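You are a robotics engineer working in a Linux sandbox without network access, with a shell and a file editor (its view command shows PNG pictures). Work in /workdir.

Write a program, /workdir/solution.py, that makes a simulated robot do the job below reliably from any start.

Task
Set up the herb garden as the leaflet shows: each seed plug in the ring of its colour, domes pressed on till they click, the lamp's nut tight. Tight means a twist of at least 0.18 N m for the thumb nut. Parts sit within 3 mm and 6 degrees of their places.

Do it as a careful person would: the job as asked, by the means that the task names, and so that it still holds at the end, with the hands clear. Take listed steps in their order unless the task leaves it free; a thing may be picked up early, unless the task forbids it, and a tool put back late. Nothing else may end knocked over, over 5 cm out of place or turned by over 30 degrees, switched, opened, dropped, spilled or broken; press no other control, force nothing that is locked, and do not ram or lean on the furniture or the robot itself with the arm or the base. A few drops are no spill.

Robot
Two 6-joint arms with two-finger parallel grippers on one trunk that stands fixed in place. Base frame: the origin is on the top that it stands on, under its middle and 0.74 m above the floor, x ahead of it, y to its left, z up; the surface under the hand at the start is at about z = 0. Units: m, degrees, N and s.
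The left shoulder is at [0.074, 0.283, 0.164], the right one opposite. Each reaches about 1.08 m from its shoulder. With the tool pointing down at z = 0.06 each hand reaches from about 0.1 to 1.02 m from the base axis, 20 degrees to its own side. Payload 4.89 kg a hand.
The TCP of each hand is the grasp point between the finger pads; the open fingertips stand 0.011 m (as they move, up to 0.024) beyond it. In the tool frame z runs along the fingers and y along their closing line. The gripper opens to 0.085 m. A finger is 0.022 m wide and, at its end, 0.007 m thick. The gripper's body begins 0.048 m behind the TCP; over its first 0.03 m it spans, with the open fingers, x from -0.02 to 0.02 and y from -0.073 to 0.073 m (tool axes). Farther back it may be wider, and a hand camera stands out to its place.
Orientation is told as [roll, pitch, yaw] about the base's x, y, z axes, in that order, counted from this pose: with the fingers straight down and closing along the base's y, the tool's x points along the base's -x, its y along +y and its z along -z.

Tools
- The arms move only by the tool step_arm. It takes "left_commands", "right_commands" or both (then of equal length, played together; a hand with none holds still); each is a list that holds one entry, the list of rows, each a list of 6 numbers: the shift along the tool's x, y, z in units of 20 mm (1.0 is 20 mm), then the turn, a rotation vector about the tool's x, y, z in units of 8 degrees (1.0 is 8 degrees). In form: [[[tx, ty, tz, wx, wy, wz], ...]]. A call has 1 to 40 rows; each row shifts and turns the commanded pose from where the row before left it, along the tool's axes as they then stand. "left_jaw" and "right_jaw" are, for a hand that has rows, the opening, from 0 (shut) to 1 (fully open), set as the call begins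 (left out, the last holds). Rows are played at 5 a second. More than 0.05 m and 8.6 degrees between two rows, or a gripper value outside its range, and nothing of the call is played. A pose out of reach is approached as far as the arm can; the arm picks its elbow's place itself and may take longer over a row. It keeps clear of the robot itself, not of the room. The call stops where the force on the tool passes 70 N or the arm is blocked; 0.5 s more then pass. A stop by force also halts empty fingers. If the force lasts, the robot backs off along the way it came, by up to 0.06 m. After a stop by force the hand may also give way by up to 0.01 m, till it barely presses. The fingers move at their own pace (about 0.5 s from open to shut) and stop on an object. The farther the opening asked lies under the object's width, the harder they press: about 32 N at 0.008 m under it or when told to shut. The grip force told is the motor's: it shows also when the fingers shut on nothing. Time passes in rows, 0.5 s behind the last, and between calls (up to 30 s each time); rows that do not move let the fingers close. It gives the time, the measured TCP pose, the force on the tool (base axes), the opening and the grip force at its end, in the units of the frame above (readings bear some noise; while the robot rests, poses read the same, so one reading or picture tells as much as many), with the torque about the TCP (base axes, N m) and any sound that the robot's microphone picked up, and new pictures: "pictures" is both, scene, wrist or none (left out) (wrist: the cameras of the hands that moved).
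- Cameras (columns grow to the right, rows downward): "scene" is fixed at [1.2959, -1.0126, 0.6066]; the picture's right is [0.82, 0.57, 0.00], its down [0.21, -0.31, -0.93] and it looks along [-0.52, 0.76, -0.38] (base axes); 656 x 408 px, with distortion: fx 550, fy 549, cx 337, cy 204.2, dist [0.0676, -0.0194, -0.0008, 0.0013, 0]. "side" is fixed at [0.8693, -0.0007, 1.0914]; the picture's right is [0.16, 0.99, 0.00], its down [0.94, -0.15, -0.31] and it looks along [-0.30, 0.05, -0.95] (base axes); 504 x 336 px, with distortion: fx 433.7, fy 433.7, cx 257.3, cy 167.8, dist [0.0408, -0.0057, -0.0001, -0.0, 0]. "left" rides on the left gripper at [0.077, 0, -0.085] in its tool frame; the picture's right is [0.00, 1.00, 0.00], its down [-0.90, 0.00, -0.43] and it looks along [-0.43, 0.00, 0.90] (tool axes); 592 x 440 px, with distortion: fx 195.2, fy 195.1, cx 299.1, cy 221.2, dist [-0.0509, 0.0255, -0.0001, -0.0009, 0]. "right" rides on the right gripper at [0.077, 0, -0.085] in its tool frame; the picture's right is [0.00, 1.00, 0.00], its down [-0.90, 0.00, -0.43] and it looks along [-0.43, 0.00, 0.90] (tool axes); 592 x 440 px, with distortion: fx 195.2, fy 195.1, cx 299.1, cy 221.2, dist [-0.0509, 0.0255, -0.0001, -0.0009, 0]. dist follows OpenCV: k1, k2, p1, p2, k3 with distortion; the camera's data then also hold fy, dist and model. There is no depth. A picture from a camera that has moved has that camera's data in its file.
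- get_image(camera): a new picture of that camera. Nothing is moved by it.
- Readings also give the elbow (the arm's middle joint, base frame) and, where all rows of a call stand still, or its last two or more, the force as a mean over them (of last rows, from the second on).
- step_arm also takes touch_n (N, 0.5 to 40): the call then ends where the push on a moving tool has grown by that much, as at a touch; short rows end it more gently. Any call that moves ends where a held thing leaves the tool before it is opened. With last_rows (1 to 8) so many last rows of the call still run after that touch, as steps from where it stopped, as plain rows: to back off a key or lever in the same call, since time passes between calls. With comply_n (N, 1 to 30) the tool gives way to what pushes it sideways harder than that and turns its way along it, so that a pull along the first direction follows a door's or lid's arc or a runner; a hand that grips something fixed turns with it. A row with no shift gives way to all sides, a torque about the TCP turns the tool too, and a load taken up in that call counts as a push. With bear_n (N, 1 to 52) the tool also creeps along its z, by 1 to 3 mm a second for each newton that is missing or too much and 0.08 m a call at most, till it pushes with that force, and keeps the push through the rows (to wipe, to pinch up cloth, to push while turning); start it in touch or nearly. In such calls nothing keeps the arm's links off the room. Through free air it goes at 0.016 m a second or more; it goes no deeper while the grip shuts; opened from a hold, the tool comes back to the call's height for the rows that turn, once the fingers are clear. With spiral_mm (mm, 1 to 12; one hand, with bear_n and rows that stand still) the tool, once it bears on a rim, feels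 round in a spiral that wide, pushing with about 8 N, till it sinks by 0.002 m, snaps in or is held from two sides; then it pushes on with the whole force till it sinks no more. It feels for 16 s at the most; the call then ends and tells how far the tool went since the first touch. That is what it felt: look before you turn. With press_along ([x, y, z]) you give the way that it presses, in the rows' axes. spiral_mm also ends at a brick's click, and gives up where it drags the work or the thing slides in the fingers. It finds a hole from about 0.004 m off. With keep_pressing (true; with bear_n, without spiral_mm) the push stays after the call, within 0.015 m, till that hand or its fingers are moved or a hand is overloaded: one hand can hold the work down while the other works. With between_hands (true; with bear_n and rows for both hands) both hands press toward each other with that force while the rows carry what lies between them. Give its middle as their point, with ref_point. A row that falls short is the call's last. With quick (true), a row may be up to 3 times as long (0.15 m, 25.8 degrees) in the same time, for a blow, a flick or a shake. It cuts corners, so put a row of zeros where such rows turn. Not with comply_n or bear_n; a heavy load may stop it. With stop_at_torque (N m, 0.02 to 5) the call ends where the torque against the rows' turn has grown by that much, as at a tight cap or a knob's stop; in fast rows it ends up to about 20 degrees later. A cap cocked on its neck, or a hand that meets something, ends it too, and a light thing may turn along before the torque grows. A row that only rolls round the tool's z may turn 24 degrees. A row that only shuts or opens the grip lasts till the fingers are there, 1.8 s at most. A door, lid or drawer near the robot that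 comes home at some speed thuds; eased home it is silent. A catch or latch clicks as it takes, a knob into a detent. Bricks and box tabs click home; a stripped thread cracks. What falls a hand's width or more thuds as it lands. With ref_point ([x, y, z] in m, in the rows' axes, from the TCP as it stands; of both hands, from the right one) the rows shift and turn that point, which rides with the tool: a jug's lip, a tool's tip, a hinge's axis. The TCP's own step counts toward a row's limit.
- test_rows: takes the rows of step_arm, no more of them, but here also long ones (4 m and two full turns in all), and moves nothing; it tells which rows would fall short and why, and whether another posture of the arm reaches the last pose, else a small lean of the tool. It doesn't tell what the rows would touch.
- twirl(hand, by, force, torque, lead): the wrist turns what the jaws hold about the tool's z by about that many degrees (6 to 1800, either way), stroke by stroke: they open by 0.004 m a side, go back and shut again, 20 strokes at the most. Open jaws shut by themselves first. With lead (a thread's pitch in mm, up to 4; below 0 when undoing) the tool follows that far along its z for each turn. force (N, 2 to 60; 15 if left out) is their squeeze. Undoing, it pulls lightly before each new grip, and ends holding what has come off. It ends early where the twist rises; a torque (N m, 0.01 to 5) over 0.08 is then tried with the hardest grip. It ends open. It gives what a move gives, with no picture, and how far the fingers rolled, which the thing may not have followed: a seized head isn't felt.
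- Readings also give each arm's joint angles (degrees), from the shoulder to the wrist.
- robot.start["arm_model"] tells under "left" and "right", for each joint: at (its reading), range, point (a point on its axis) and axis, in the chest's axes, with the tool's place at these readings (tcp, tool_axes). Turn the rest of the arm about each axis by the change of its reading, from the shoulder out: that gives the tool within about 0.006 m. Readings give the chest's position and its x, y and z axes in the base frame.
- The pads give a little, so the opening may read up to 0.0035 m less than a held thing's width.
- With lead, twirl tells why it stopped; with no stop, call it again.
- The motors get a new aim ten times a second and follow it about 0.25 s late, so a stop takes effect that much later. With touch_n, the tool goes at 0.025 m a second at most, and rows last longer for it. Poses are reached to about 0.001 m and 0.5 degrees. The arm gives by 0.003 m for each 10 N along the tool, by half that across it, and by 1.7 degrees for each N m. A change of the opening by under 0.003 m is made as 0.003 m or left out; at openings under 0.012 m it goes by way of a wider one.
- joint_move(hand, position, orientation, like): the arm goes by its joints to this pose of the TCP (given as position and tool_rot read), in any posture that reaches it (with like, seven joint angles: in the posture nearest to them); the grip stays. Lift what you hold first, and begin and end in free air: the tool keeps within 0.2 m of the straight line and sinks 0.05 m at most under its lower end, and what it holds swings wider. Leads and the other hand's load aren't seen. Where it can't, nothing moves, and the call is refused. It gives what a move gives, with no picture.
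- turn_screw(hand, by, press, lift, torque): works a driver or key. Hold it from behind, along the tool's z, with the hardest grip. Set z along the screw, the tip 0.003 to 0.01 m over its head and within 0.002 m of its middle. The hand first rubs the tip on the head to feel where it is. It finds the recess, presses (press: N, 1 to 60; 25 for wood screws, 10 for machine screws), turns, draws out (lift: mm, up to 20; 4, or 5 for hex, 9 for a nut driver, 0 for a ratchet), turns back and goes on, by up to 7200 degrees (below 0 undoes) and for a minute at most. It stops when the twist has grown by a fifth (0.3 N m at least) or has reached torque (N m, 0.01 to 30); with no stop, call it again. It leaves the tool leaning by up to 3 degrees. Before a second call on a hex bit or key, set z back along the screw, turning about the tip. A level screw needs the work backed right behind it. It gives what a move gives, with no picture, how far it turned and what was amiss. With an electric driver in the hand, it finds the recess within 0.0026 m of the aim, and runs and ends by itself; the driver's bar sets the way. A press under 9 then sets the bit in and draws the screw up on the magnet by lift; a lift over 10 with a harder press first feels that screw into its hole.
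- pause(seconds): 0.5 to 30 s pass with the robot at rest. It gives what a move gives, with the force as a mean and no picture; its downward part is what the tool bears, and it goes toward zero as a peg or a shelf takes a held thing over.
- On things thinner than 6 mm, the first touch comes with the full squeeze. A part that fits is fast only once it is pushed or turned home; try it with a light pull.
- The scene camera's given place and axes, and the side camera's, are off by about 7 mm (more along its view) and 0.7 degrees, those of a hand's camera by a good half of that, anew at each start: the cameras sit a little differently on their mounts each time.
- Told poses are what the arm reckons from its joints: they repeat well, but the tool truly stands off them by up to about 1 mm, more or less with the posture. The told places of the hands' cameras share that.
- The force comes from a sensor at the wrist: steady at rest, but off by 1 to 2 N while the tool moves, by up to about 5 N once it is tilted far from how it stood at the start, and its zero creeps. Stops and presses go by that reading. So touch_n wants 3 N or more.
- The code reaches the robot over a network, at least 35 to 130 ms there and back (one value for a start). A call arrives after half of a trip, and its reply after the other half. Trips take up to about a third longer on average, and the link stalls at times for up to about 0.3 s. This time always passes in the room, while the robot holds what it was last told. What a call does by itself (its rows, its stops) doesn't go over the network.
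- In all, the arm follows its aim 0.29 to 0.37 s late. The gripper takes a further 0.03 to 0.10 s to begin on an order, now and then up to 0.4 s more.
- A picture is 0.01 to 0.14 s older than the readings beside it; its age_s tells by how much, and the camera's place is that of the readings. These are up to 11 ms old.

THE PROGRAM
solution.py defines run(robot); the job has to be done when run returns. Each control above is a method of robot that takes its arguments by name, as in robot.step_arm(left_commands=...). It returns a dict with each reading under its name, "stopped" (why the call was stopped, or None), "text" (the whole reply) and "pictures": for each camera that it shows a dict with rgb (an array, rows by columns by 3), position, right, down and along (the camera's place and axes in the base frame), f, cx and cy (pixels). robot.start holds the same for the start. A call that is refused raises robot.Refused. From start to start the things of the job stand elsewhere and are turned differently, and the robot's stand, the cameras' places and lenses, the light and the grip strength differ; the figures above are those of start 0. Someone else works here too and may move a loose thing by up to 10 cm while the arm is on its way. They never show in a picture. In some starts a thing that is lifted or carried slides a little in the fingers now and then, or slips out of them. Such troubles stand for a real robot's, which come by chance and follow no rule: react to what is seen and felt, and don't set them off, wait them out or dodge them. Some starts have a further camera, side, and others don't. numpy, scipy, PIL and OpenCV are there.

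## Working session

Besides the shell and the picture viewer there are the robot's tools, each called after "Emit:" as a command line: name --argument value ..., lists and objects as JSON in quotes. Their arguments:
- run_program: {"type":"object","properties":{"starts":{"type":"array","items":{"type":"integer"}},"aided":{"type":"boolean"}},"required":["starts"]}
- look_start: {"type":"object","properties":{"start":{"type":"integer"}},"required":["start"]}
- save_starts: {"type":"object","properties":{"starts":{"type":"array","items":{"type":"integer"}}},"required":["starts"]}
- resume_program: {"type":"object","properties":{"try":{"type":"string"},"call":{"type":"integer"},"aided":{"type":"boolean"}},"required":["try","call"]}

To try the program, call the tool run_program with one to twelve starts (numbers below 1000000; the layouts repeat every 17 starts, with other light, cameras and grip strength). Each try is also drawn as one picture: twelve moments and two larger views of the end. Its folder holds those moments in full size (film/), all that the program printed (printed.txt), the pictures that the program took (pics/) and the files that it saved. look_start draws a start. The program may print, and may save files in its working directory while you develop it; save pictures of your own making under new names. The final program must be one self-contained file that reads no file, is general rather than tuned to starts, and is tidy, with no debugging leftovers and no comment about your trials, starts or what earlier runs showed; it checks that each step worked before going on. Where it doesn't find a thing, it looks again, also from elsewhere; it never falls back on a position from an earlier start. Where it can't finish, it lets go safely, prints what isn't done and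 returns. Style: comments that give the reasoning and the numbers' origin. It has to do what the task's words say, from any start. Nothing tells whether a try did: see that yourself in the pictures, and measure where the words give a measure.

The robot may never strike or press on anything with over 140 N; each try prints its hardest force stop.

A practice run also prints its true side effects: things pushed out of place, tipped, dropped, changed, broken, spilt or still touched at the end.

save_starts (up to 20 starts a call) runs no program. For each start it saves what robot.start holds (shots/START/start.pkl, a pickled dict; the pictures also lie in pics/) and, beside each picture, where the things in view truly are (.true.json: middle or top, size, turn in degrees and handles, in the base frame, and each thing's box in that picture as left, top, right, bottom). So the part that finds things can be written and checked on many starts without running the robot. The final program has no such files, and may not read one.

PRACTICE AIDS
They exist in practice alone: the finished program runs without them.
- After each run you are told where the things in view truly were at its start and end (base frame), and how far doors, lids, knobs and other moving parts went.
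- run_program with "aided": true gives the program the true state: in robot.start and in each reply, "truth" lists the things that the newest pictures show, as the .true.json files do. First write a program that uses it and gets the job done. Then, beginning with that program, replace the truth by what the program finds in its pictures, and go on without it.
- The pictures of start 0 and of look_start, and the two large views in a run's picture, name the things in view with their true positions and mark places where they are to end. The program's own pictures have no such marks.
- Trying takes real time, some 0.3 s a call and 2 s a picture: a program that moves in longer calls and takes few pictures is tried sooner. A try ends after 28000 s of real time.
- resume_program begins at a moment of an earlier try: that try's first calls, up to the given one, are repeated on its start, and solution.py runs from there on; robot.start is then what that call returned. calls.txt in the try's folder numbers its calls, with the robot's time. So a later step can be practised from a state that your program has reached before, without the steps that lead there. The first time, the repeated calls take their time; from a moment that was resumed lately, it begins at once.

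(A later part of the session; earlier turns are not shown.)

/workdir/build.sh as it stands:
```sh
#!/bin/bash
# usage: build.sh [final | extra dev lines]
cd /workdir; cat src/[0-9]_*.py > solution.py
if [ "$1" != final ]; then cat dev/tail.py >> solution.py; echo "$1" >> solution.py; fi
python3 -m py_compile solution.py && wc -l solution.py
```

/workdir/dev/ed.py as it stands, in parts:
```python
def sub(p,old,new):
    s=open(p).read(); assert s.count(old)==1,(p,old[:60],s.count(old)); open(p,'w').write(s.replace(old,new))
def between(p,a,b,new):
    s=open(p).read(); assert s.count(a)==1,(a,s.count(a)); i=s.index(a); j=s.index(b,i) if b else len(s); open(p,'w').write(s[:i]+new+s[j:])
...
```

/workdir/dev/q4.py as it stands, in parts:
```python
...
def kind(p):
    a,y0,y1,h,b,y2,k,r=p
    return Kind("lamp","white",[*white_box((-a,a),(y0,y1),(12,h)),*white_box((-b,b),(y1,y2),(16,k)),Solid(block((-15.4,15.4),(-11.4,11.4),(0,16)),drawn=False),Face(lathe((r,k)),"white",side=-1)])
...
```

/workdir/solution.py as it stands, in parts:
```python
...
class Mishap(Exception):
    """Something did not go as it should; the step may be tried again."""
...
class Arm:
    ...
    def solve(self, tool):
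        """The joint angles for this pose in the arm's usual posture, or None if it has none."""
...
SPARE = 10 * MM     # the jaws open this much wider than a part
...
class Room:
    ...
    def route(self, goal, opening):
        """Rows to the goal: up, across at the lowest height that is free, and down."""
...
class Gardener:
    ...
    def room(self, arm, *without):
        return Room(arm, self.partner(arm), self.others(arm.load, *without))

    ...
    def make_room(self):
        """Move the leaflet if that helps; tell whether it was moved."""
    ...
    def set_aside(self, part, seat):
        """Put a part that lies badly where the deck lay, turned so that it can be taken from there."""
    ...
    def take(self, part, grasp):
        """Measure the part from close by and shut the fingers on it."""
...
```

```bash
cd /workdir && cat src/3_arm.py src/4_plan.py
```

```text
# -------------------------------------------------------------------- arms

class Mishap(Exception):
    """Something did not go as it should; the step may be tried again."""


DOWN = frame(axes=np.diag([-1.0, 1.0, -1.0]))   # the tool at orientation [0, 0, 0]
JOINTS = [0, 1, 3, 4, 5, 6]                     # the third of the seven told angles is no joint
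CAMERA_OFFSET = 0.077                           # along the tool's x


def pointing_down(place, yaw=0.0):
    return frame(place) @ turn(Z, yaw) @ DOWN


def line(start, goal, roll=0.0, pace=0.028):
    """Poses for rows along a straight line, eased at both ends.

    `roll` is the part of the turn that the last joint makes, which decides the
    way round. Easing peaks at 1.5 times the mean, and a row may hold 0.05 m and 8.6 degrees.
    """
    rest = turn_of(relative(start, goal @ turn(Z, -roll)))
    shift = goal[:3, 3] - start[:3, 3]
    count = int(max(np.linalg.norm(shift) / pace, np.linalg.norm(rest + roll * Z) / 5.4)) + 2
    evenly = np.arange(1, count + 1) / count
    return [shifted(start @ turn(rest, share) @ turn(Z, share * roll), share * shift)
            for share in evenly ** 2 * (3 - 2 * evenly)]


class Arm:
    """One arm: its readings, its kinematics, what it holds, and its plain moves."""

    def __init__(self, robot, side):
        start, model = robot.start, robot.start["arm_model"][side]
        chest = frame(start["chest position"], np.transpose(start["chest axes"]))
        self.robot, self.side = robot, side
        self.zero, self.limits = np.array(model["at"])[JOINTS], np.array(model["range"])[JOINTS]
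        self.limits[2, 1] -= 5      # before the elbow's limit the arm folds against itself
        self.pivots = carry(chest, np.array(model["point"])[JOINTS])
        self.axes = np.array(model["axis"])[JOINTS] @ chest[:3, :3].T
        self.home = chest @ frame(model["tcp"], np.transpose(model["tool_axes"]))
        self.roll_sign = np.sign(self.axes[5] @ self.home[:3, 2])
        self.outward = np.sign(self.pivots[0, 1]) * Y
        self.load = None        # the thing in the fingers
        self.grasp = None       # its pose in the tool's frame
        self.asked = 0.085      # the opening that the jaws were last told
        self.clicked = False
        self.read(start)
        self.unloaded = self.force[2]   # what the sensor reads in free air
        self.parking = self.tool
        self.camera = Camera(start["pictures"][side], self.tool)

    def read(self, reply):
        roll_pitch_yaw = Rotation.from_euler("xyz", reply[f"{self.side}_tool_rot"], degrees=True)
        self.tool = frame(reply[f"{self.side}_position"], roll_pitch_yaw.as_matrix()) @ DOWN
        self.aim = self.tool
        self.opening = reply[f"{self.side}_width"]
        self.force = np.array(reply[f"{self.side}_ft_force"])
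        self.stopped = reply.get("stopped")
        self.clicked |= any(line.startswith("heard") and ("snap" in line or "click" in line)
                            for line in reply.get("text", "").splitlines())
        if self.load:
            self.load.pose = self.tool @ self.grasp

    def forward(self, joints):
        """The tool's pose at these joint angles, and each joint's pivot and axis."""
        motion, pivots, axes = np.eye(4), [], []
        for pivot, axis, change in zip(self.pivots, self.axes, np.radians(joints - self.zero)):
            pivots.append(carry(motion, pivot))
            axes.append(motion[:3, :3] @ axis)
            motion = motion @ twist(np.r_[0, 0, 0, axis * change], pivot)
        return motion @ self.home, np.array(pivots), np.array(axes)

    def solve(self, tool):
        """The joint angles for this pose in the arm's usual posture, or None if it has none."""
        joints, change = self.zero.copy(), relative(self.home, tool)
        joints[5] += self.roll_sign * np.degrees(np.arctan2(change[1, 0] - change[0, 1],
                                                            change[0, 0] + change[1, 1]))
        for _ in range(20):
            reached, pivots, axes = self.forward(joints)
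            error = np.r_[tool[:3, 3] - reached[:3, 3],
                          np.radians(turn_of(tool @ np.linalg.inv(reached)))]
            if abs(error).max() < 1e-4:
                joints[5] = (joints[5] + 180) % 360 - 180
                inside = (joints > self.limits[:, 0] + 3) & (joints < self.limits[:, 1] - 3)
                return joints if inside.all() else None
            rates = np.c_[np.cross(axes, reached[:3, 3] - pivots), axes].T
            step = np.linalg.solve(rates.T @ rates + 1e-4 * np.eye(6), rates.T @ error)
            joints += np.degrees(step / max(1, abs(step).max() / 0.5))
        return None

    def skeleton(self, joints):
        """The arm as a chain of balls, from the shoulder to the gripper's body: centres and radii.

        The upper arm stands beside the base, on its inner side, and the housing of
        the shoulder farther still. That swings forward when the arm swings out, so
        the arc along which it has come must be free as well.
        """
        tool, pivots, axes = self.forward(joints)
        elbow = pivots[2] + axes[1] * ((pivots[1] - pivots[2]) @ axes[1])
        housing = pivots[1] + 0.05 * unit(pivots[1] - pivots[0])
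        arc = [pivots[0] + carry(turn(Z, -self.outward[1] * swing), housing - pivots[0])
               for swing in range(6, 50, 6)]
        corners = [housing, pivots[1], elbow, *pivots[2:], carry(tool, -0.15 * Z)]
        links = [np.linspace(a, b, 2 + int(np.linalg.norm(b - a) / 0.02))
                 for a, b in itertools.pairwise(corners)]
        centres = np.vstack([arc, *links])
        return centres, np.where(np.arange(len(centres)) < len(arc) + len(links[0]), 0.07, 0.052)

    def play(self, poses, opening=None, **options):
        """One call of step_arm through these poses. Raises if the load is gone afterwards."""
        steps = [relative(a, b) for a, b in itertools.pairwise([self.aim, *poses])]
        rows = [np.r_[step[:3, 3] / 0.02, turn_of(step) / 8].tolist() for step in steps]
        options[f"{self.side}_commands"] = [rows]
        if opening is not None:
            self.asked = float(np.clip(opening, 0, 0.085))
            options[f"{self.side}_jaw"] = self.asked / 0.085
        self.read(self.robot.step_arm(**options))
        if not self.stopped:
            # Rows go on from the last aim, which the arm reaches in steps of 1 mm and 0.5 degrees.
            off = relative(self.tool, poses[-1])
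            self.aim = self.tool @ twist(np.r_[off[:3, 3].clip(-0.55 * MM, 0.55 * MM),
                                               np.radians(turn_of(off).clip(-0.3, 0.3))], np.zeros(3))
        if self.load and self.empty:
            raise Mishap(f"the {self.load.kind.name} is not in the fingers")

    @property
    def empty(self):
        return self.opening < self.asked + 2 * MM

    @property
    def tips_below(self):
        """How far under the TCP the lower corner of the fingertips is; they are 22 mm wide."""
        return 11 * MM * abs(self.tool[2, 0]) - fingertip(self.opening) * self.tool[2, 2]

    def wait(self, rows=2, **options):
        self.play([self.aim] * rows, **options)

    def follow(self, poses, opening=None):
        """Go through these poses in free air."""
        for first in range(0, len(poses), 40):
            self.play(poses[first:first + 40], opening)
            if self.stopped and "left the tool" in self.stopped:
                # The fingers get time to shut. If they still hold the load, it was only a jolt.
                self.wait()
                rest = poses[first:]
                distances = [np.linalg.norm(relative(self.tool, pose) - np.eye(4)) for pose in rest]
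                nearest = int(np.argmin(distances))
                return self.follow(line(self.tool, rest[nearest]) + rest[nearest + 1:], opening)
            if self.stopped:
                raise Mishap(f"the {self.side} arm was stopped: {self.stopped}")
        self.unloaded = self.force[2]

    def settle(self, goal):
        """Go a short way to this pose, and again if a push before has left the aim elsewhere."""
        for _ in range(3):
            off = relative(self.aim, goal)
            if abs(off[:3, 3]).max() < 0.15 * MM and abs(turn_of(off)).max() < 0.1:
                return
            self.follow(line(self.aim, goal, pace=0.012) + [goal])

    def rise(self, height):
        self.follow(line(self.aim, shifted(self.aim, height * Z), pace=0.02))

    def lower(self, depth):
        """Go straight down till something is touched; rows of 2.5 mm end it gently."""
        count = min(40, int(depth / 0.0025) + 1)
        self.play([shifted(self.aim, -Z * depth * (row + 1) / count) for row in range(count)],
                  touch_n=4)

    def sink(self, lowest, force):
        """Go down till the load rests on something; False if nothing bears it above that height."""
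        for _ in range(15):
            if self.tool[2, 3] < lowest + MM:
                break
            self.lower(self.aim[2, 3] - lowest)
            if not self.stopped:
                break
            # A scrape along a guide ends the feeling move too, but gives way to a steady push.
            touched = self.tool[2, 3]
            self.press(force)
            if touched - self.tool[2, 3] < 1.2 * MM and self.force[2] - self.unloaded > force / 2:
                return True
        return False

    def press(self, force):
        self.wait(3, bear_n=float(np.clip(force + self.unloaded, 1, 52)),
                  press_along=(-Z @ self.tool[:3, :3]).tolist())

    def let_go(self, opening):
        self.load = None
        self.wait(3, opening=opening)

    def look(self):
        picture = self.robot.get_image(camera=self.side)["pictures"][self.side]
        return View(picture, self.camera, self.tool, self.opening, self.load)


# ---------------------------------------------------------------- planning

TRAY = 5 * MM       # the floor of the trays, over the table
SPARE = 10 * MM     # the jaws open this much wider than a part


@dataclass
class Grasp:
    arm: Arm
    hold: np.ndarray    # the tool's pose in the part's frame
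    width: float


def holds(part, leans=None):
    """The ways to take this part as it lies: the tool's pose in its frame, and the width."""
    kind, standing = part.kind, part.tilt < 45
    leans = leans or (kind.leans if standing else ASLANT)
    for lean, (way, width) in itertools.product(leans, kind.closings):
        axes = np.c_[np.cross(way, -Z), way, -Z] @ turn(Y, lean)[:3, :3]
        # A leaning fingertip, 22 mm wide, reaches lowest with its corner.
        # Across a part's axis, 7 mm beyond it give the pads enough to bear on.
        slant = np.radians(abs(lean))
        depth = (kind.reach - 11 * np.sin(slant)) / np.cos(slant) if standing and slant < 1 else 7
        beyond = MM * depth - fingertip(width * MM)
        tool = part.pose @ frame(MM * np.array(kind.grip) + beyond * axes[:, 2], axes)
        short = min(part.foot, TRAY) + 1.5 * MM - hand(tool, width * MM).foot
        if angle(tool[:3, 2], -Z) < 66 and abs(tool[2, 1]) < 0.12 and short < 10 * MM:
            yield relative(part.pose, shifted(tool, max(short, 0) * Z)), width * MM


def any_holds(part):
    """Holds that will do to move the part, though not to fit it."""
    yield from holds(part, range(-150, 151, 15))
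    if part.kind in PLUGS.values() and 45 < part.tilt < 135:
        # A plug rolls till it meets something, which may leave only its foot or its ends free.
        along = heading(part.pose @ turn(Y, -90))
        for (yaw, height, width), half in itertools.product(((0, 24, 32.6), (90, 35, 70)), (0, 180)):
            place = carry(part.pose, height * MM * Z) + (fingertip(width * MM) - 5 * MM) * Z
            yield relative(part.pose, pointing_down(place, along + yaw + half)), width * MM


class Room:
    """What stands in one arm's way: these things, and the other arm where it parks."""

    def __init__(self, arm, other, things):
        self.arm, self.costs = arm, {}
        self.things = [*things, hand(other.parking, 0.085)]
        points = np.vstack([thing.points for thing in self.things])
        centres, radii = other.skeleton(other.solve(other.parking))
        self.centres, self.radii = np.vstack([points, centres]), np.r_[np.zeros(len(points)), radii]

    def for_links(self, joints):
        """How much room the arm's links have; none if the arm can't get there."""
        if joints is None:
            return -np.inf
        centres, radii = self.arm.skeleton(joints)
        return (cdist(centres, self.centres) - radii[:, None] - self.radii).min()

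    def cost(self, tool, opening):
        """How little this pose of the hand is to be liked; infinite if it can't be had.

        One unit is 30 degrees of lean, or a thing 7 mm from the hand.
        """
        key = (*(tool.ravel() * 2000).round(), opening)
        if key not in self.costs:
            self.costs[key] = np.inf
            joints, above = self.arm.solve(tool), self.arm.solve(shifted(tool, 0.07 * Z))
            if (links := min(self.for_links(joints), self.for_links(above))) > 5 * MM:
                gaps = np.array([gap(hand(tool, opening), thing, 0.015) for thing in self.things])
                if (gaps > MM).all():
                    self.costs[key] = (angle(tool[:3, 2], -Z) / 30 + abs(joints[5]) / 400
                                       + 2 * ramp(gaps, 0.015, 0).sum() + 3 * ramp(links, 0.03, 0))
        return self.costs[key]

    def best_seat(self, kind, hold, seat, opening, coming_from):
        """Of the turns about z in which the part fits its seat, the best: (cost, turn)."""
        wrist, options = self.arm.solve(coming_from)[5], [(np.inf, 0)]
        for spin in kind.spins:
            home = seat @ turn(Z, spin) @ hold
            tool = shifted(home, kind.play * MM * Z)
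            if hand(home, opening).foot > TRAY and np.isfinite(cost := self.cost(tool, opening)):
                # From the tank's back the camera sees socket and stud; from the front it doesn't.
                blind = 0 if kind.round else 1 - tool[:3, 0] @ seat[:3, 1]
                options.append((cost + blind + abs(self.arm.solve(tool)[5] - wrist) / 400, spin))
        return min(options)

    def best_grasp(self, part, seat, ways=holds):
        """The best way for this arm to take the part so that it can also set it: (cost, grasp)."""
        options = [(self.cost(part.pose @ hold, width + SPARE), hold, width)
                   for hold, width in ways(part)]
        least, best = np.inf, None
        for cost, hold, width in sorted(options, key=lambda option: option[0]):
            if cost >= least:
                break
            cost += self.best_seat(part.kind, hold, seat, width + SPARE, part.pose @ hold)[0]
            if cost < least:
                least, best = cost, Grasp(self.arm, hold, width)
        # Other things being equal, the part goes to the arm on its side.
        return least + 4 * abs(part.middle[1] - self.arm.pivots[0, 1]), best

    def is_free(self, tool, opening, links=0.012):
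        """Whether the arm can pass through this pose with room to spare.

        Hand and load stay above 9 cm, which clears any part that stands where none is known.
        """
        arm, joints = self.arm, self.arm.solve(tool)
        movers = [hand(tool, opening)] + ([Thing(arm.load.kind, tool @ arm.grasp)] if arm.load else [])
        return (min(mover.foot for mover in movers) > 0.09 and self.for_links(joints) > links
                and all(gap(a, b) > 0.016 for a in movers for b in self.things))

    def near(self, tool, opening):
        """The free pose nearest to this one: higher, or where the arm swings or stretches less."""
        back = unit((self.arm.pivots[0] - tool[:3, 3]) * (1, 1, 0))
        ways = itertools.product(np.arange(0, 0.35, 0.015), np.arange(0, 0.26, 0.025),
                                 (-self.arm.outward, back))
        for up, aside, way in sorted(ways, key=lambda way: way[0] + 1.5 * way[1]):
            pose = shifted(tool, up * Z + aside * way)
            if self.is_free(pose, opening):
                return pose
        raise Mishap(f"the {self.arm.side} arm can't get there")

    def route(self, goal, opening):
        """Rows to the goal: up, across at the lowest height that is free, and down."""
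        arm = self.arm
        # Where an end of the way is tight for the links, the way need not be wider.
        links = min(0.012, *(self.for_links(joints) - 0.002 for pose in (arm.tool, goal)
                             if (joints := arm.solve(pose)) is not None), 1)
        start, end = arm.tool, goal
        low, high = sorted((start[2, 3], end[2, 3]))
        for height in high + 0.015 * np.arange(int((low - high) / 0.015), 27):
            # An end of the way stays lower where the arm can't stretch any higher.
            start, end = (raised if self.for_links(arm.solve(raised)) > links else pose
                          for pose in (start, end)
                          for raised in [shifted(pose, max(height - pose[2, 3], 0) * Z)])
            if height < high or (first := arm.solve(start)) is None:
                continue
            if (last := arm.solve(end)) is None:
                continue
            across = line(start, end, arm.roll_sign * (last[5] - first[5]))
            if all(self.is_free(pose, opening, links) for pose in (end, start, *across)):
                up = line(arm.tool, start) if start[2, 3] > arm.tool[2, 3] + 1e-6 else []
                down = line(end, goal) if end[2, 3] > goal[2, 3] + 1e-6 else []
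                return up + across + down + [goal]
        raise Mishap(f"the {arm.side} arm finds no free way")
```

```bash
cd /workdir && sed -n 1,330p src/5_task.py
```

```text
# -------------------------------------------------------------------- task

# Places for the TCP from which the table before the robot is searched: first the
# two sides of the tank, where the parts are laid out, then all that is in reach.
SPOTS = [(0.52, -0.34), (0.54, -0.45), (0.52, 0.18), (0.54, 0.29),
         (0.45, 0.23), (0.62, 0.25), (0.62, -0.4), (0.45, -0.38)]
MORE_SPOTS = [(x, y) for x in (0.4, 0.55, 0.7) for y in np.arange(-0.6, 0.61, 0.15)]

# Where a part lands on a rim, it is tried again this far aside (mm): the fits leave 0.8 mm.
ASIDE = [(0, 0), (0, 0), (0, 1.2), (0, -1.2), (1.2, 0), (-1.2, 0), (0, 2.4), (0, -2.4),
         (1.2, 1.2), (-1.2, -1.2), (-1.2, 1.2), (1.2, -1.2)]

NEEDED_TWIST = 0.18     # N m, from the task
TRIES = 7               # for each part

# The sheet is taken by its faces, 2 cm under the middle of its top edge.
LEAFLET_HOLD = frame(MM * np.array([0, 138, 246])) @ turn(X, -30) @ DOWN


def camera_over(tool):
    """The tool set back so that the camera looks down on the place where the fingers were."""
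    if tool[2, 0] < -0.2:       # leaning with the camera lowermost, it can't look straight down
        return tool
    return shifted(tool, -CAMERA_OFFSET * tool[:3, 0] * (1, 1, 0))


class Gardener:
    """Knows where everything is, and does the leaflet's steps."""

    def __init__(self, robot):
        self.robot = robot
        self.right, self.left = Arm(robot, "right"), Arm(robot, "left")
        self.fixed = []     # the leaflet, which is to be kept clear of
        self.loose = []     # the parts that lie about or are in a hand
        self.built = {}     # the tank and what is on it, by the names in STEPS
        self.laid_out = []          # the parts where they were found, which marks the trays
        self.fallen = set()         # the kinds of which one may have fallen over
        self.leaflet_home = None    # where the leaflet stood, while it is set aside
        self.last_seen = None       # where the part in hand, or the last one, was seen
        self.taken_from = {}        # for each kind, the pose from which one was last lifted

    def others(self, *these):
        return [thing for thing in (*self.fixed, *self.loose, *self.built.values())
                if thing not in these]

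    def partner(self, arm):
        return self.left if arm is self.right else self.right

    def arm_for(self, place):
        return self.left if place[1] > 0.02 else self.right

    def room(self, arm, *without):
        return Room(arm, self.partner(arm), self.others(arm.load, *without))

    # ---- getting about

    def park(self, arm):
        if np.linalg.norm(arm.tool - arm.parking) > 0.05:
            arm.follow(self.room(arm).route(arm.parking, arm.opening))

    def choose_parking(self):
        """Drawn back, over the garden's height and as far to its own side as the leaflet allows."""
        for arm in (self.right, self.left):
            wanted = pointing_down((0.35, 0, 0.38) + 0.45 * arm.outward)
            arm.parking = self.room(arm).near(wanted, 0.085)

    def travel(self, arm, goal, opening=None):
        self.park(self.partner(arm))
        arm.follow(self.room(arm).route(goal, opening or arm.opening), opening)

    def look_from(self, arm, tool, opening=None):
        """A picture from this pose, or from as near it as is free."""
        self.travel(arm, self.room(arm).near(tool, opening or arm.opening), opening)
        return arm.look()

    # ---- the leaflet

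    def find_leaflet(self):
        """It stands between robot and parts, where the upper arms could lean on it."""
        # High and near, the upper arm stands steep. The picture's long side runs toward the robot.
        for arm, y, yaw in ((self.right, -0.18, 90), (self.left, 0.15, -90), (self.right, 0, 90)):
            view = self.look_from(arm, pointing_down((0.4, y, 0.42), yaw))
            for leaflet in search(LEAFLET, view, [], 0)[:1]:
                self.fixed = [Thing(LEAFLET, upright(leaflet.pose, 0))]
                fit(self.fixed, [view], [], spread(10, 0, 0, 2))
                self.choose_parking()
                return True
        return False

    def better_place_for_leaflet(self):
        """A pose in which it leaves the shoulders more room over the parts, if they need it."""
        leaflet, tank = self.fixed[0], self.built["tank"]
        tools = [min((part.pose @ hold for hold, _ in holds(part)), key=lambda tool: tool[2, 2],
                     default=pointing_down(part.middle)) for part in self.loose]
        tools += [pointing_down((*spot, 0.24)) for spot in SPOTS if self.missing()]
        reaches = [(self.arm_for(tool[:3, 3]), tool) for tool in tools]
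        reaches += [(arm, pointing_down(carry(tank.pose, MM * np.array([x, 0, 125]))))
                    for x in RINGS.values() for arm in (self.right, self.left)]
        balls = [arm.skeleton(joints) for arm, tool in reaches for up in (0, 0.1)
                 if (joints := arm.solve(shifted(tool, up * Z))) is not None]
        centres, radii = (np.concatenate(column) for column in zip(*balls))
        low = (centres[:, 0] < 0.4) & (centres[:, 2] < 0.4)

        def room_left(thing):
            # Over 4 cm is as good as any, and of such places the nearest is the best.
            room = (cdist(centres[low], thing.points).min(1) - radii[low]).min()
            return min(room, 0.04) - 0.01 * np.linalg.norm(thing.middle - leaflet.middle)

        # It goes farther forward than it stands only when it is known what lies there.
        farthest = leaflet.points[:, 0].max() if self.missing() else 0.35
        places = [Thing(LEAFLET, frame((x, y, 0)) @ turn(Z, 90))
                  for x in np.arange(0.25, farthest, 0.008) for y in np.arange(-0.08, 0.09, 0.01)]
        # The trays' rims stand up to 35 mm beyond the parts in them.
        taken = self.others(leaflet) + self.laid_out
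        best = next((place for place in sorted(places, key=room_left, reverse=True)
                     if all(gap(place, thing, 0.05) > 0.045 for thing in taken)), leaflet)
        return best.pose if room_left(leaflet) < min(0.02, room_left(best) - 0.006) else None

    def carry_leaflet(self, goal):
        """Take the leaflet by its top edge, lift it over the trays' rims and set it at this pose."""
        arm, leaflet = self.right, self.fixed[0]
        self.fixed.append(Thing(LEAFLET, goal))
        self.choose_parking()
        self.fixed.pop()
        hold, back = leaflet.pose @ LEAFLET_HOLD, frame(-0.075 * Z)
        self.travel(arm, hold @ back, 0.05)
        try:
            arm.play(line(arm.aim, hold, pace=0.005), touch_n=4)
            if not arm.stopped:
                arm.wait(4, opening=0)
            if not 1.5 * MM < arm.opening < 6 * MM:     # the sheet is 3 mm thick
                raise Mishap("the fingers did not close on the leaflet")
            arm.follow(line(arm.aim, shifted(hold, 0.02 * Z), pace=0.006))
            arm.follow(line(arm.aim, shifted(goal @ LEAFLET_HOLD, 0.02 * Z), pace=0.012))
            arm.follow(line(arm.aim, goal @ LEAFLET_HOLD, pace=0.004))
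        finally:
            leaflet.pose = upright(arm.tool @ np.linalg.inv(LEAFLET_HOLD), 0)
            arm.let_go(0.05)
            arm.follow(line(arm.aim, arm.aim @ back))

    def shift_leaflet(self, goal):
        for _ in range(TRIES):
            if self.find_leaflet():
                if abs(self.fixed[0].points - carry(goal, LEAFLET.points)).max() < 0.012:
                    return
                try:
                    self.carry_leaflet(goal)
                except Mishap as trouble:
                    print(f"The leaflet has to be taken again: {trouble}.")
        raise Mishap("the leaflet could not be moved")

    def make_room(self):
        """Move the leaflet if that helps; tell whether it was moved."""
        if not self.fixed or (place := self.better_place_for_leaflet()) is None:
            return False
        if self.leaflet_home is None:
            self.leaflet_home = self.fixed[0].pose
        self.shift_leaflet(place)
        return True

    # ---- finding things

    def calibrate(self, arm):
        """Find how the camera sits, from four views of the tank, which stands level on the table.

        Half a turn of the wrist tells the camera's place, near and far views
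        its tilt, and the shifts along the tank its turn.
        """
        tank, views = self.built["tank"], []
        arm.camera.mount = arm.camera.told
        for yaw, along, height in ((80, 0.05, 0.27), (70, -0.04, 0.13),
                                   (-100, 0.04, 0.13), (-90, -0.05, 0.27)):
            place = carry(tank.pose, (along, 0, height))
            views.append(self.look_from(arm, pointing_down(place, yaw)))
            if fit([tank], views, self.others(tank), spread(15, 0, 0, 3), (12, 7, 4, 2, 2),
                   camera=arm.camera) < 0.45:
                raise Mishap("the tank is not where it was seen")
        # Only the socket tells its back from its front.
        about = Thing(TANK, tank.pose @ turn(Z, 180))
        if sum(agreement([about], view, []) - agreement([tank], view, []) for view in views) > 0:
            tank.pose = about.pose
            fit([tank], views, self.others(tank), spread(3, 0, 0, 1), camera=arm.camera)

    def find_tank(self):
        for spot in sorted(MORE_SPOTS, key=lambda spot: np.hypot(spot[0] - 0.56, spot[1])):
            try:
                self.built.clear()
                view = self.look_from(self.arm_for(spot), pointing_down((*spot, 0.3), 80))
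                for tank in search(TANK, view, self.others(), 0)[:1]:
                    self.built["tank"] = Thing(TANK, upright(tank.pose, 0))
                    self.calibrate(self.right)
                    self.calibrate(self.left)
                    return
            except Mishap as trouble:
                print(f"Looking again: {trouble}.")
        raise Mishap("the tank was not found")

    def missing(self):
        return [kind for kind, count in KIT.items()
                if sum(thing.kind is kind for thing in self.others()) < count]

    def forget_moved(self, view):
        """Strike off the loose parts that this view should show and doesn't; return them."""
        gone = [thing for thing in self.loose if in_plain_sight(thing, view, self.others(thing))
                and fit([replace(thing)], [view], self.others(thing), spread(3, 2, 1, 3)) < 0.45]
        self.loose = [thing for thing in self.loose if thing not in gone]
        return gone

    def take_stock(self, views):
        """Add the missing parts that the last view shows and an earlier one bears out."""
        self.forget_moved(views[-1])
        for kind in self.missing() if len(views) > 1 else ():
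            others, borne_out = self.others(), []
            for thing in search(kind, views[-1], others, TRAY, kind in self.fallen):
                earlier = [view for view in views[:-1] if in_plain_sight(thing, view, others)]
                if earlier:
                    thing.sure = fit([thing], [*earlier[-2:], views[-1]], others, spread(5, 5, 1, 3))
                    # Parts mostly lie as they were laid out, which decides where looks don't.
                    usual = abs(thing.tilt - kind.rests[0][1]) < 20
                    borne_out += [(thing.sure + 0.12 * usual, thing)] if thing.sure > 0.6 else []
            for _, thing in sorted(borne_out, key=lambda pair: -pair[0]):
                # Where two things claim one place, the one that is clearly better borne out stays.
                rivals = [other for other in self.others() if gap(thing, other) < -4 * MM]
                if kind in self.missing() and all(rival in self.loose and rival.kind is not kind
                                                  and rival.sure < thing.sure - 0.1
                                                  for rival in rivals):
                    self.loose = [other for other in self.loose if other not in rivals] + [thing]

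    def survey(self, spots, done):
        """Look down from one spot after another till done() holds."""
        views = []
        for spot in spots:
            if done():
                return
            try:
                views.append(self.look_from(self.arm_for(spot), pointing_down((*spot, 0.24)), 0.085))
                self.take_stock(views)
            except Mishap as trouble:
                print(f"Looking from elsewhere: {trouble}.")

    def look_around(self, place):
        """Search for what is missing round this place: things are moved by 10 cm at most."""
        self.fallen.update(self.missing())
        spots = [place[:2] + (0.04 + x, y) for x, y in ((0, -0.04), (0, 0.04), (-0.08, 0.1),
                                                        (-0.08, -0.1), (0.08, -0.1), (0.08, 0.1))]
        self.survey(spots, lambda: not self.missing())

    def find(self, kind):
        """The loose parts of this kind; the whole table is searched if none is known."""
        def known():
            return [thing for thing in self.loose if thing.kind is kind]

        near = self.right.tool[:2, 3] if self.last_seen is None else self.last_seen[:2]
        if not known():
            self.fallen.add(kind)
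        self.survey(sorted(MORE_SPOTS, key=lambda spot: np.linalg.norm(spot - near)), known)
        if not known():
            raise Mishap(f"no {kind.name} was found")
        return known()

    def follow_garden(self, view):
        """Fit the tank, with all that is on it, to this view; False if it isn't there."""
        garden = list(self.built.values())
        trial = [replace(thing) for thing in garden]
        if fit(trial, [view], self.others(*garden), spread(3, 0, 0, 1)) < 0.4:
            return False
        for thing, fitted in zip(garden, trial):
            thing.pose = fitted.pose
        return True

    def find_garden(self, arm):
        """Find the tank again from above, within 12 cm and 30 degrees; tell if it was moved."""
        garden = list(self.built.values())
        middle = garden[0].middle
        for looker, yaw in itertools.product((arm, self.partner(arm)), (0, 80, -80)):
            view = self.look_from(looker, camera_over(pointing_down((*middle[:2], 0.3), yaw)))
            turns = [twist(np.r_[0, 0, 0, np.radians(spin) * Z], middle) for spin in range(-30, 31, 6)]
            guesses = [[Thing(thing.kind, motion @ thing.pose) for thing in garden] for motion in turns]
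            matches = Plan(view, garden[0].top, []).match(guesses, 0.12)
            (_, shift), guess = max(zip(matches, guesses), key=lambda pair: pair[0][0])
            for thing in guess:
                thing.pose = shifted(thing.pose, shift)
            if fit(guess, [view], self.others(*garden), spread(15, 0, 0, 6), (10, 6, 4, 2, 2)) > 0.5:
                moved = abs(guess[0].points - garden[0].points).max() > 3 * MM
                for thing, fitted in zip(garden, guess):
                    thing.pose = fitted.pose
                return moved
        raise Mishap("the tank is not to be seen")

    # ---- handling parts

    def seat(self, kind, support, offset, views=()):
        """The pose of a part in its seat; with views, the support is measured in them first."""
        measured = Thing(kind.socket or support.kind, support.pose)
        if views:
            # A socket shows too little of itself to tell its turn by.
            doubt = spread(2, 0, 0, 0) if kind.socket else spread(2, 0, support.kind.wobble, 1)
            others = self.others(support) + [view.load for view in views]
            fit([measured], views, others, doubt, (6, 3, 2) if kind.socket else (3, 2, 2),
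                about=support.pose)
        place = carry(measured.pose, MM * np.array(offset))
        return frame(place) @ turn(Z, heading(self.built["tank"].pose))

    def measure(self, part, views):
        """Fit a loose part to close views. If it stands on tray or table, its height is known."""
        sure = fit([part], views, self.others(part), spread(3, 3, 1.5, 2))
        if len(views) == 1 or part.tilt > 5:
            return sure
        # A dome's outline is its widest ring, which stands 6 mm higher when it is upside down.
        if part.kind is DOME and abs(part.foot - TRAY - 6.5 * MM) < 3 * MM:
            part.pose = upright(part.pose, TRAY + part.top - part.foot) @ turn(X, 180)
            raise Mishap("the dome lies upside down")
        for floor in (TRAY, 0):
            if abs(part.foot - floor) < 2.5 * MM:
                level = Thing(part.kind, upright(part.pose, floor))
                if fit([level], views, self.others(part), spread(3, 0, 0, 2), (4, 2, 2)) > sure - 0.2:
                    part.pose = level.pose
                break
        return sure

    def pick(self, kind, seat):
        """Take up a part of this kind in a way in which it can be set into the seat."""
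        parts = self.find(kind)
        in_the_way = [part for part in parts if gap(part, Thing(kind, seat)) < 0]
        options = [(*self.room(arm, part).best_grasp(part, seat), part)
                   for part in in_the_way or parts for arm in (self.right, self.left)]
        for _, grasp, part in sorted(options, key=lambda option: option[0]):
            if self.can_get_to(part, grasp):
```

```bash
cd /workdir && sed -n 331,700p src/5_task.py; cat dev/ed.py
```

```text
                break
        else:
            grasp = None
        if grasp is None or part.missed >= 2:
            part.missed = 0
            if not self.make_room():
                self.set_aside(part, seat)
            raise Mishap(f"the {kind.name} could not be taken as it lay")
        self.take(part, grasp)
        return grasp.arm

    def can_get_to(self, part, grasp):
        """Whether there is such a grasp, and a free way to it: the parked arm may stand over it."""
        try:
            return grasp and self.room(grasp.arm).route(part.pose @ grasp.hold, grasp.width + SPARE)
        except Mishap:
            return False

    def set_aside(self, part, seat):
        """Put a part that lies badly where the deck lay, turned so that it can be taken from there."""
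        kind, clearing = part.kind, self.taken_from.get(DECK)
        if clearing is None:
            return
        rooms = [self.room(arm, part) for arm in (self.right, self.left)]
        for along in (0.03, -0.06, 0.09):
            place = carry(clearing, along * X)[:2]
            # Only under the deck is the tray known to be bare and flat.
            ways = [way for way in ways_to_lie(kind, kind.rests[:2], place, TRAY)
                    if (abs(carry(relative(clearing, way.pose), kind.points)[:, :2])
                        < DECK.points.max(0)[:2] + 0.01).all()
                    and all(gap(way, thing) > 0.015 for thing in self.others(part))]
            costs = [min(room.best_grasp(way, seat)[0] for room in rooms) for way in ways]
            for (cost, way), room in itertools.product(
                    sorted(zip(costs, ways), key=lambda pair: pair[0]), rooms):
                grasp = room.best_grasp(part, way.pose, any_holds)[1] if np.isfinite(cost) else None
                if self.can_get_to(part, grasp):
                    self.take(part, grasp)
                    arm = grasp.arm
                    spin = room.best_seat(kind, grasp.hold, way.pose, grasp.width + SPARE, arm.tool)[1]
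                    return self.put_down(arm, way.pose @ turn(Z, spin))

    def put_down(self, arm, pose):
        tool = pose @ np.linalg.inv(arm.grasp)
        self.travel(arm, self.room(arm).near(tool, arm.opening))
        arm.follow(line(arm.aim, shifted(tool, 0.015 * Z)))
        arm.lower(0.025)
        arm.let_go(arm.opening + SPARE)

    def take(self, part, grasp):
        """Measure the part from close by and shut the fingers on it."""
        kind, arm, opening, views = part.kind, grasp.arm, grasp.width + SPARE, []
        self.last_seen = part.middle
        part.missed += 1        # till it is in the fingers

        def over(clearance):
            tool = part.pose @ grasp.hold
            return shifted(tool, (part.top + clearance - hand(tool, opening).foot) * Z)

        # One picture from over the part and one from the last moment, since it may get moved.
        for close in (False, True):
            if close:
                self.travel(arm, over(8 * MM))
                views.append(arm.look())
            else:
                views.append(self.look_from(arm, camera_over(over(0.06)), opening))
            for moved in self.forget_moved(views[-1]):
                self.look_around(moved.middle)
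                raise Mishap(f"the {moved.kind.name} was not where it had been seen")
            if self.measure(part, views) < 0.3:
                self.loose.remove(part)
                self.look_around(part.middle)
                raise Mishap(f"the {kind.name} does not look as it should")

        arm.settle(over(8 * MM))
        height = (part.pose @ grasp.hold)[2, 3]
        arm.lower(arm.aim[2, 3] - height)
        if arm.tool[2, 3] > height + 3 * MM:
            raise Mishap(f"the fingers met something on the way to the {kind.name}")
        arm.wait(4, opening=grasp.width - kind.squeeze * MM)
        if arm.empty or abs(arm.opening - grasp.width) > 4 * MM:
            raise Mishap(f"the fingers did not close on the {kind.name}")
        # The pads have drawn the part to their middle and turned it flat to them.
        held = relative(arm.tool, part.pose)
        grip = carry(held, grasp.hold[:3, 3])
        way = held[:3, :3] @ grasp.hold[:3, 1]
        arm.load, arm.grasp = part, twist(np.r_[-grip[1] * Y, np.cross(way, Y)], grip) @ held
        self.taken_from[kind], part.missed = part.pose, 0

    def measure_load(self, arm, view):
        """See how the part sits in the fingers: it may have slid or swung between the pads."""
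        part = arm.load
        about = arm.tool @ frame(carry(arm.grasp, MM * np.array(part.kind.grip)))
        doubt = np.r_[MM * np.array([0.5, 0.3, 0.8]), np.radians([0.4, 0.8, 0.4])]

        def trial(slide, swing):
            amounts = np.r_[MM * slide, 0, np.radians(swing), 0]
            guess = Thing(part.kind, twist(amounts, about[:3, 3], about[:3, :3]) @ part.pose)
            sure = fit([guess], [view], self.others(part), doubt, (3, 2, 2), about)
            # It takes clear evidence that the part has moved, and the more the farther.
            moved = np.linalg.norm(slide) + abs(swing)
            return sure - 0.08 * bool(moved) - 0.005 * moved, guess.pose

        trials = [trial(0 * Z, 0)]
        if trials[0][0] < 0.85:
            # It slides up or down, as the hand stands now or stood before.
            down = unit(-arm.tool[2, :3] * (1, 0, 1))
            ways = [down] if angle(down, Z) < 20 else [down, Z]
            slides = [0 * Z] + [far * way for far in (-9, -6, -3, 3, 6, 9) for way in ways]
            trials += [trial(slide, swing) for slide in slides for swing in range(-12, 13, 2)]
        part.pose = max(trials, key=lambda pair: pair[0])[1]
        arm.grasp = relative(arm.tool, part.pose)

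    def place(self, arm, support, offset):
        """Set the held part into its seat and return that; the part stays in the fingers."""
        part, kind = arm.load, arm.load.kind
        asides, views, confirmed = list(ASIDE), [], False

        def over(clearance, aside=(0, 0)):
            place = frame(MM * np.array([*aside, kind.entry + clearance]))
            return seat @ place @ turn(Z, spin) @ np.linalg.inv(arm.grasp)

        def height():
            return (part.pose[2, 3] - seat[2, 3]) / MM

        for _ in range(len(ASIDE) + 8):
            # As in picking, one picture is from over the seat and one from the last moment.
            if views:
                self.travel(arm, over(6))
                views[1:] = [arm.look()]
            else:
                seat = self.seat(kind, support, offset)
                cost, spin = self.room(arm).best_seat(kind, np.linalg.inv(arm.grasp), seat,
                                                      arm.opening + SPARE, arm.tool)
                if np.isinf(cost):
                    raise Mishap(f"the {kind.name} can't be set as it is held")
                views = [self.look_from(arm, camera_over(over(25)))]
            self.measure_load(arm, views[-1])
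            if not self.follow_garden(views[-1]) and not confirmed:
                confirmed, views = not self.find_garden(arm), []
                continue
            seat = self.seat(kind, support, offset, views)
            if len(views) == 1:
                continue
            arm.settle(over(6, asides.pop(0)))
            lowest = over(-kind.entry - 5)[2, 3]
            if kind.slides:     # fingertips that bear on a narrow rim can jam on it as they open
                lowest = support.top + 2.5 * MM + arm.tips_below
            # 6 N stays under the 7 N that move the tank, and is enough to slip off a bevel.
            borne = arm.sink(lowest, 6)
            # Once it is well inside a socket, it is only friction that holds it up.
            if borne and kind.socket and kind.play < height() < kind.entry - 8:
                borne = arm.sink(lowest, 15)
            if (borne or kind.slides) and height() < kind.play:
                return seat @ turn(Z, spin)
            arm.rise(over(6)[2, 3] - arm.aim[2, 3])
            if not asides:
                break
        raise Mishap(f"the {kind.name} does not go in")

    @property
    def clicked(self):
        return self.right.clicked or self.left.clicked

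    def click(self, arm):
        """Press harder and harder till the dome clicks, which takes 5 to 45 N."""
        for force in (12, 22, 32, 42, 52):
            if not self.clicked:
                arm.press(force)

    def touch_top(self, arm, part):
        """Set the shut fingertips on the part's top; return how far that is above its place."""
        tool = pointing_down((*part.middle[:2], part.top + fingertip(0)), heading(arm.tool @ DOWN))
        self.travel(arm, shifted(tool, 0.025 * Z))
        arm.wait(4, opening=0)
        if not arm.sink(tool[2, 3] - 0.01, 3):
            raise Mishap(f"the {part.kind.name} is not to be felt")
        return arm.tool[2, 3] - tool[2, 3]

    def press_dome(self, arm, dome):
        """Press it by its top, should it not have clicked while it was held."""
        if not self.clicked:
            self.touch_top(arm, dome)
            self.click(arm)
        if not self.clicked:
            self.loose.append(dome)     # so that it is lifted and set anew
            raise Mishap("the dome did not click")

    def twirl(self, arm, degrees):
        """Turn the nut on its thread of 1 mm; True once the twist is well over the one asked for."""
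        arm.read(self.robot.twirl(hand=arm.side, by=degrees, force=15, lead=float(np.sign(degrees)),
                                  torque=1.4 * NEEDED_TWIST))
        return "twist" in (arm.stopped or "")

    def tighten(self, arm, nut):
        """Run the nut down its six turns, and feel that it is the lamp that stopped it."""
        width = NUT.closings[0][1] * MM
        height = nut.foot + MM * (6 + NUT.grip[2] - NUT.reach) + fingertip(width)
        for attempt in range(3):
            # The hold in which it was set will do, unless that is aslant or the nut has slid.
            grip = pointing_down((*nut.middle[:2], height), heading(arm.tool @ DOWN))
            off = relative(grip, arm.tool)
            if abs(off[:3, 3]).max() > 3.5 * MM or abs(turn_of(off)).max() > 3:
                arm.let_go(width + SPARE)
                self.travel(arm, shifted(grip, 0.025 * Z))
                arm.lower(0.025)
            if attempt:     # it sits askew on the thread or has not caught
                self.twirl(arm, -360)
                arm.wait(4, opening=0)
                arm.press(6)
            if any(self.twirl(arm, 1800) for _ in range(5)) and self.touch_top(arm, nut) < 3 * MM:
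                return
        raise Mishap("the nut did not come tight")

    def sits(self, arm, part):
        """Whether the pictures show this part in its seat; if so, it gets the measured pose."""
        for yaw, back in ((0, False), (0, True), (90, True)):
            tool = pointing_down((*part.middle[:2], part.top + 0.05), heading(arm.tool @ DOWN) + yaw)
            view = self.look_from(arm, camera_over(tool) if back else tool, max(arm.opening, 0.04))
            seen = replace(part)
            # A part that is there has most of its outline borne out, an empty seat a third at most.
            sure = fit([seen], [view], self.others(part), spread(1.5, 0, part.kind.wobble, 1),
                       about=part.pose)
            if sure > 0.5 and np.linalg.norm(seen.pose[:3, 3] - part.pose[:3, 3]) < 3.5 * MM:
                part.pose = seen.pose
                return True
        return False

    def free_hands(self):
        """After a mishap: set down what is held where it came from, open, and look for what fell."""
        for arm in (self.right, self.left):
            part = arm.load
            if part and not arm.empty:
                self.put_down(arm, self.taken_from[part.kind])
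            elif part:
                arm.let_go(0.085)
                self.loose.remove(part)
                self.last_seen = part.middle
                self.look_around(part.middle)

    def set_in(self, kind, support, offset):
        """Take up a part of this kind and leave it in its seat: (arm, part)."""
        arm = self.pick(kind, self.seat(kind, support, offset))
        part = arm.load
        seat = self.place(arm, support, offset)
        if kind is DOME:
            self.click(arm)
        if kind is not NUT:     # which is turned in the same hold
            arm.let_go(arm.opening + SPARE)
        arm.load, part.pose = None, seat
        self.loose.remove(part)
        return arm, part

    def mount(self, name, kind, support, offset):
        """One try at a step. A part that is nowhere else may be in its seat from the try before."""
        arm, part = self.arm_for(support.middle), Thing(kind, self.seat(kind, support, offset))
        if not (kind in self.missing() and self.sits(arm, part)):
            arm, part = self.set_in(kind, support, offset)
        self.built[name] = part
        try:
            if kind is NUT:
                self.tighten(arm, part)
            if not self.sits(arm, part):
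                self.find_garden(arm)
                raise Mishap(f"the {name} is not to be seen in its seat")
            if kind is DOME:
                self.press_dome(arm, part)
        except Mishap:
            del self.built[name]
            raise

    def prepare(self):
        self.find_leaflet()
        self.find_tank()
        self.find_leaflet()     # now with a calibrated camera
        # The leaflet may bar some views at first, or a part may not lie as usual.
        for _ in range(2):
            self.survey(SPOTS, lambda: not self.missing())
            self.fallen.update(self.missing())
            self.laid_out = [replace(part) for part in self.loose]
            self.make_room()

    def build(self):
        self.prepare()
        tries = collections.Counter()
        for step in STEPS:
            while left := [job for job in step if job[0] not in self.built]:
                # A plug that has fallen is easier to take once its neighbours are gone.
                name, kind, support, offset = min(left, key=lambda job: job[1] in self.fallen)
                tries[name] += 1
                if tries[name] > TRIES:
                    raise Mishap(f"the {name} could not be fitted")
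                try:
                    self.mount(name, kind, self.built[support], offset)
                    self.right.clicked = self.left.clicked = False
                    print(f"Done: {name}.")
                except Mishap as trouble:
                    print(f"The {name} has to be tried again: {trouble}.")
                    self.free_hands()

    def put_leaflet_back(self):
        if self.leaflet_home is not None:
            self.shift_leaflet(self.leaflet_home)

    def withdraw(self):
        for arm in (self.right, self.left):
            self.park(arm)


def run(robot):
    gardener = Gardener(robot)
    for stage in (gardener.build, gardener.free_hands, gardener.put_leaflet_back, gardener.withdraw):
        try:
            stage()
        except (Mishap, robot.Refused) as trouble:
            print(f"Gave up: {trouble}.")
    left = [name for step in STEPS for name, *_ in step if name not in gardener.built]
    print(f"Not done: {', '.join(left)}." if left else "The herb garden is set up.")
def sub(p,old,new):
    s=open(p).read(); assert s.count(old)==1,(p,old[:60],s.count(old)); open(p,'w').write(s.replace(old,new))
def between(p,a,b,new):
    s=open(p).read(); assert s.count(a)==1,(a,s.count(a)); i=s.index(a); j=s.index(b,i) if b else len(s); open(p,'w').write(s[:i]+new+s[j:])
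SH,V,A,P,T=['/workdir/src/%s.py'%n for n in('1_shapes','2_vision','3_arm','4_plan','5_task')]
```

```bash
cd /workdir/dev && cat > /tmp/e1.py <<'EOF'
import sys; sys.path.insert(0,'/workdir/dev')
from ed import *
sub(A,'''    def skeleton(self, joints):''','''    def wrist(self, tool):
        """The last joint's angle in this pose; mid-range if the pose is at the edge of reach."""
        joints = self.solve(tool)
        return 0.0 if joints is None else joints[5]

    def skeleton(self, joints):''')
sub(P,"wrist, options = self.arm.solve(coming_from)[5], [(np.inf, 0)]","wrist, options = self.arm.wrist(coming_from), [(np.inf, 0)]")
sub(P,"abs(self.arm.solve(tool)[5] - wrist)","abs(self.arm.wrist(tool) - wrist)")
between(T,'''        for _, grasp, part in sorted(options, key=lambda option: option[0]):
            if self.can_get_to''','''    def set_aside(''','''        ranked = sorted(options, key=lambda option: option[0])
        _, grasp, part = next((option for option in ranked if self.can_get_to(*option[1:])),
                              (None, None, ranked[0][2]))
        if grasp is None or part.missed >= 2:
            part.missed = 0
            if not self.make_room():
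                self.set_aside(part, seat)
            raise Mishap(f"the {kind.name} could not be taken as it lay")
        self.take(part, grasp)
        return grasp.arm

    def can_get_to(self, grasp, part):
        """Whether there is such a grasp, and a free way to it: the parked arm may stand over it."""
        if grasp is None:
            return False
        try:
            self.room(grasp.arm).route(part.pose @ grasp.hold, grasp.width + SPARE)
        except Mishap:
            return False
        return True

''')
sub(T,"if self.can_get_to(part, grasp):\n                    self.take","if self.can_get_to(grasp, part):\n                    self.take")
EOF
python3 /tmp/e1.py; cd /workdir; ./build.sh final; awk 'length>100{print FILENAME":"FNR": "length": "$0}' src/*.py; python3 -m pyflakes solution.py 2>&1 | head; python3 --version
```

```text
1749 solution.py
src/2_vision.py:88: 102:                          picture.get("fy", self.f) * (y * (radial + tilt) + p1 * r2) + picture["cy"]],
src/2_vision.py:198: 103:     weight = (change - 0.6 * change[best][:, None]).clip(0) * (abs(steps - steps[best[1], None]) < 1.4)
src/2_vision.py:200: 101:     belief = np.where(fitting[best] > 0.15, change[best] > 3, 0.5 * (change[best] > 6)) * peaks[best]
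src/2_vision.py:230: 102:         borne_out += weight * np.average(belief * ramp(abs(offsets), 1.5, 0.9), weights=alike ** -0.5)
src/2_vision.py:338: 101:         """Slide each guess (a list of things) by up to `radius` to where its colours stand out most.
src/2_vision.py:353: 101:                     soft[colour] = cv2.GaussianBlur(self.map(colour), (0, 0), 0.6 * band / self.CELL)
src/3_arm.py:130: 102:                                                np.radians(turn_of(off).clip(-0.3, 0.3))], np.zeros(3))
src/4_plan.py:39: 101:         for (yaw, height, width), half in itertools.product(((0, 24, 32.6), (90, 35, 70)), (0, 180)):
src/4_plan.py:109: 103:         movers = [hand(tool, opening)] + ([Thing(arm.load.kind, tool @ arm.grasp)] if arm.load else [])
src/5_task.py:122: 101:         """Take the leaflet by its top edge, lift it over the trays' rims and set it at this pose."""
src/5_task.py:219: 101:                     thing.sure = fit([thing], [*earlier[-2:], views[-1]], others, spread(5, 5, 1, 3))
src/5_task.py:238: 101:                 views.append(self.look_from(self.arm_for(spot), pointing_down((*spot, 0.24)), 0.085))
src/5_task.py:279: 103:             turns = [twist(np.r_[0, 0, 0, np.radians(spin) * Z], middle) for spin in range(-30, 31, 6)]
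src/5_task.py:280: 104:             guesses = [[Thing(thing.kind, motion @ thing.pose) for thing in garden] for motion in turns]
src/5_task.py:285: 101:             if fit(guess, [view], self.others(*garden), spread(15, 0, 0, 6), (10, 6, 4, 2, 2)) > 0.5:
src/5_task.py:318: 102:                 if fit([level], views, self.others(part), spread(3, 0, 0, 2), (4, 2, 2)) > sure - 0.2:
src/5_task.py:351: 103:         """Put a part that lies badly where the deck lay, turned so that it can be taken from there."""
src/5_task.py:370: 103:                     spin = room.best_seat(kind, grasp.hold, way.pose, grasp.width + SPARE, arm.tool)[1]
src/5_task.py:520: 101:         """Turn the nut on its thread of 1 mm; True once the twist is well over the one asked for."""
src/5_task.py:548: 101:             tool = pointing_down((*part.middle[:2], part.top + 0.05), heading(arm.tool @ DOWN) + yaw)
src/5_task.py:560: 101:         """After a mishap: set down what is held where it came from, open, and look for what fell."""
src/5_task.py:642: 101:     for stage in (gardener.build, gardener.free_hands, gardener.put_leaflet_back, gardener.withdraw):
python3.13: No module named pyflakes
Python 3.13.15
```

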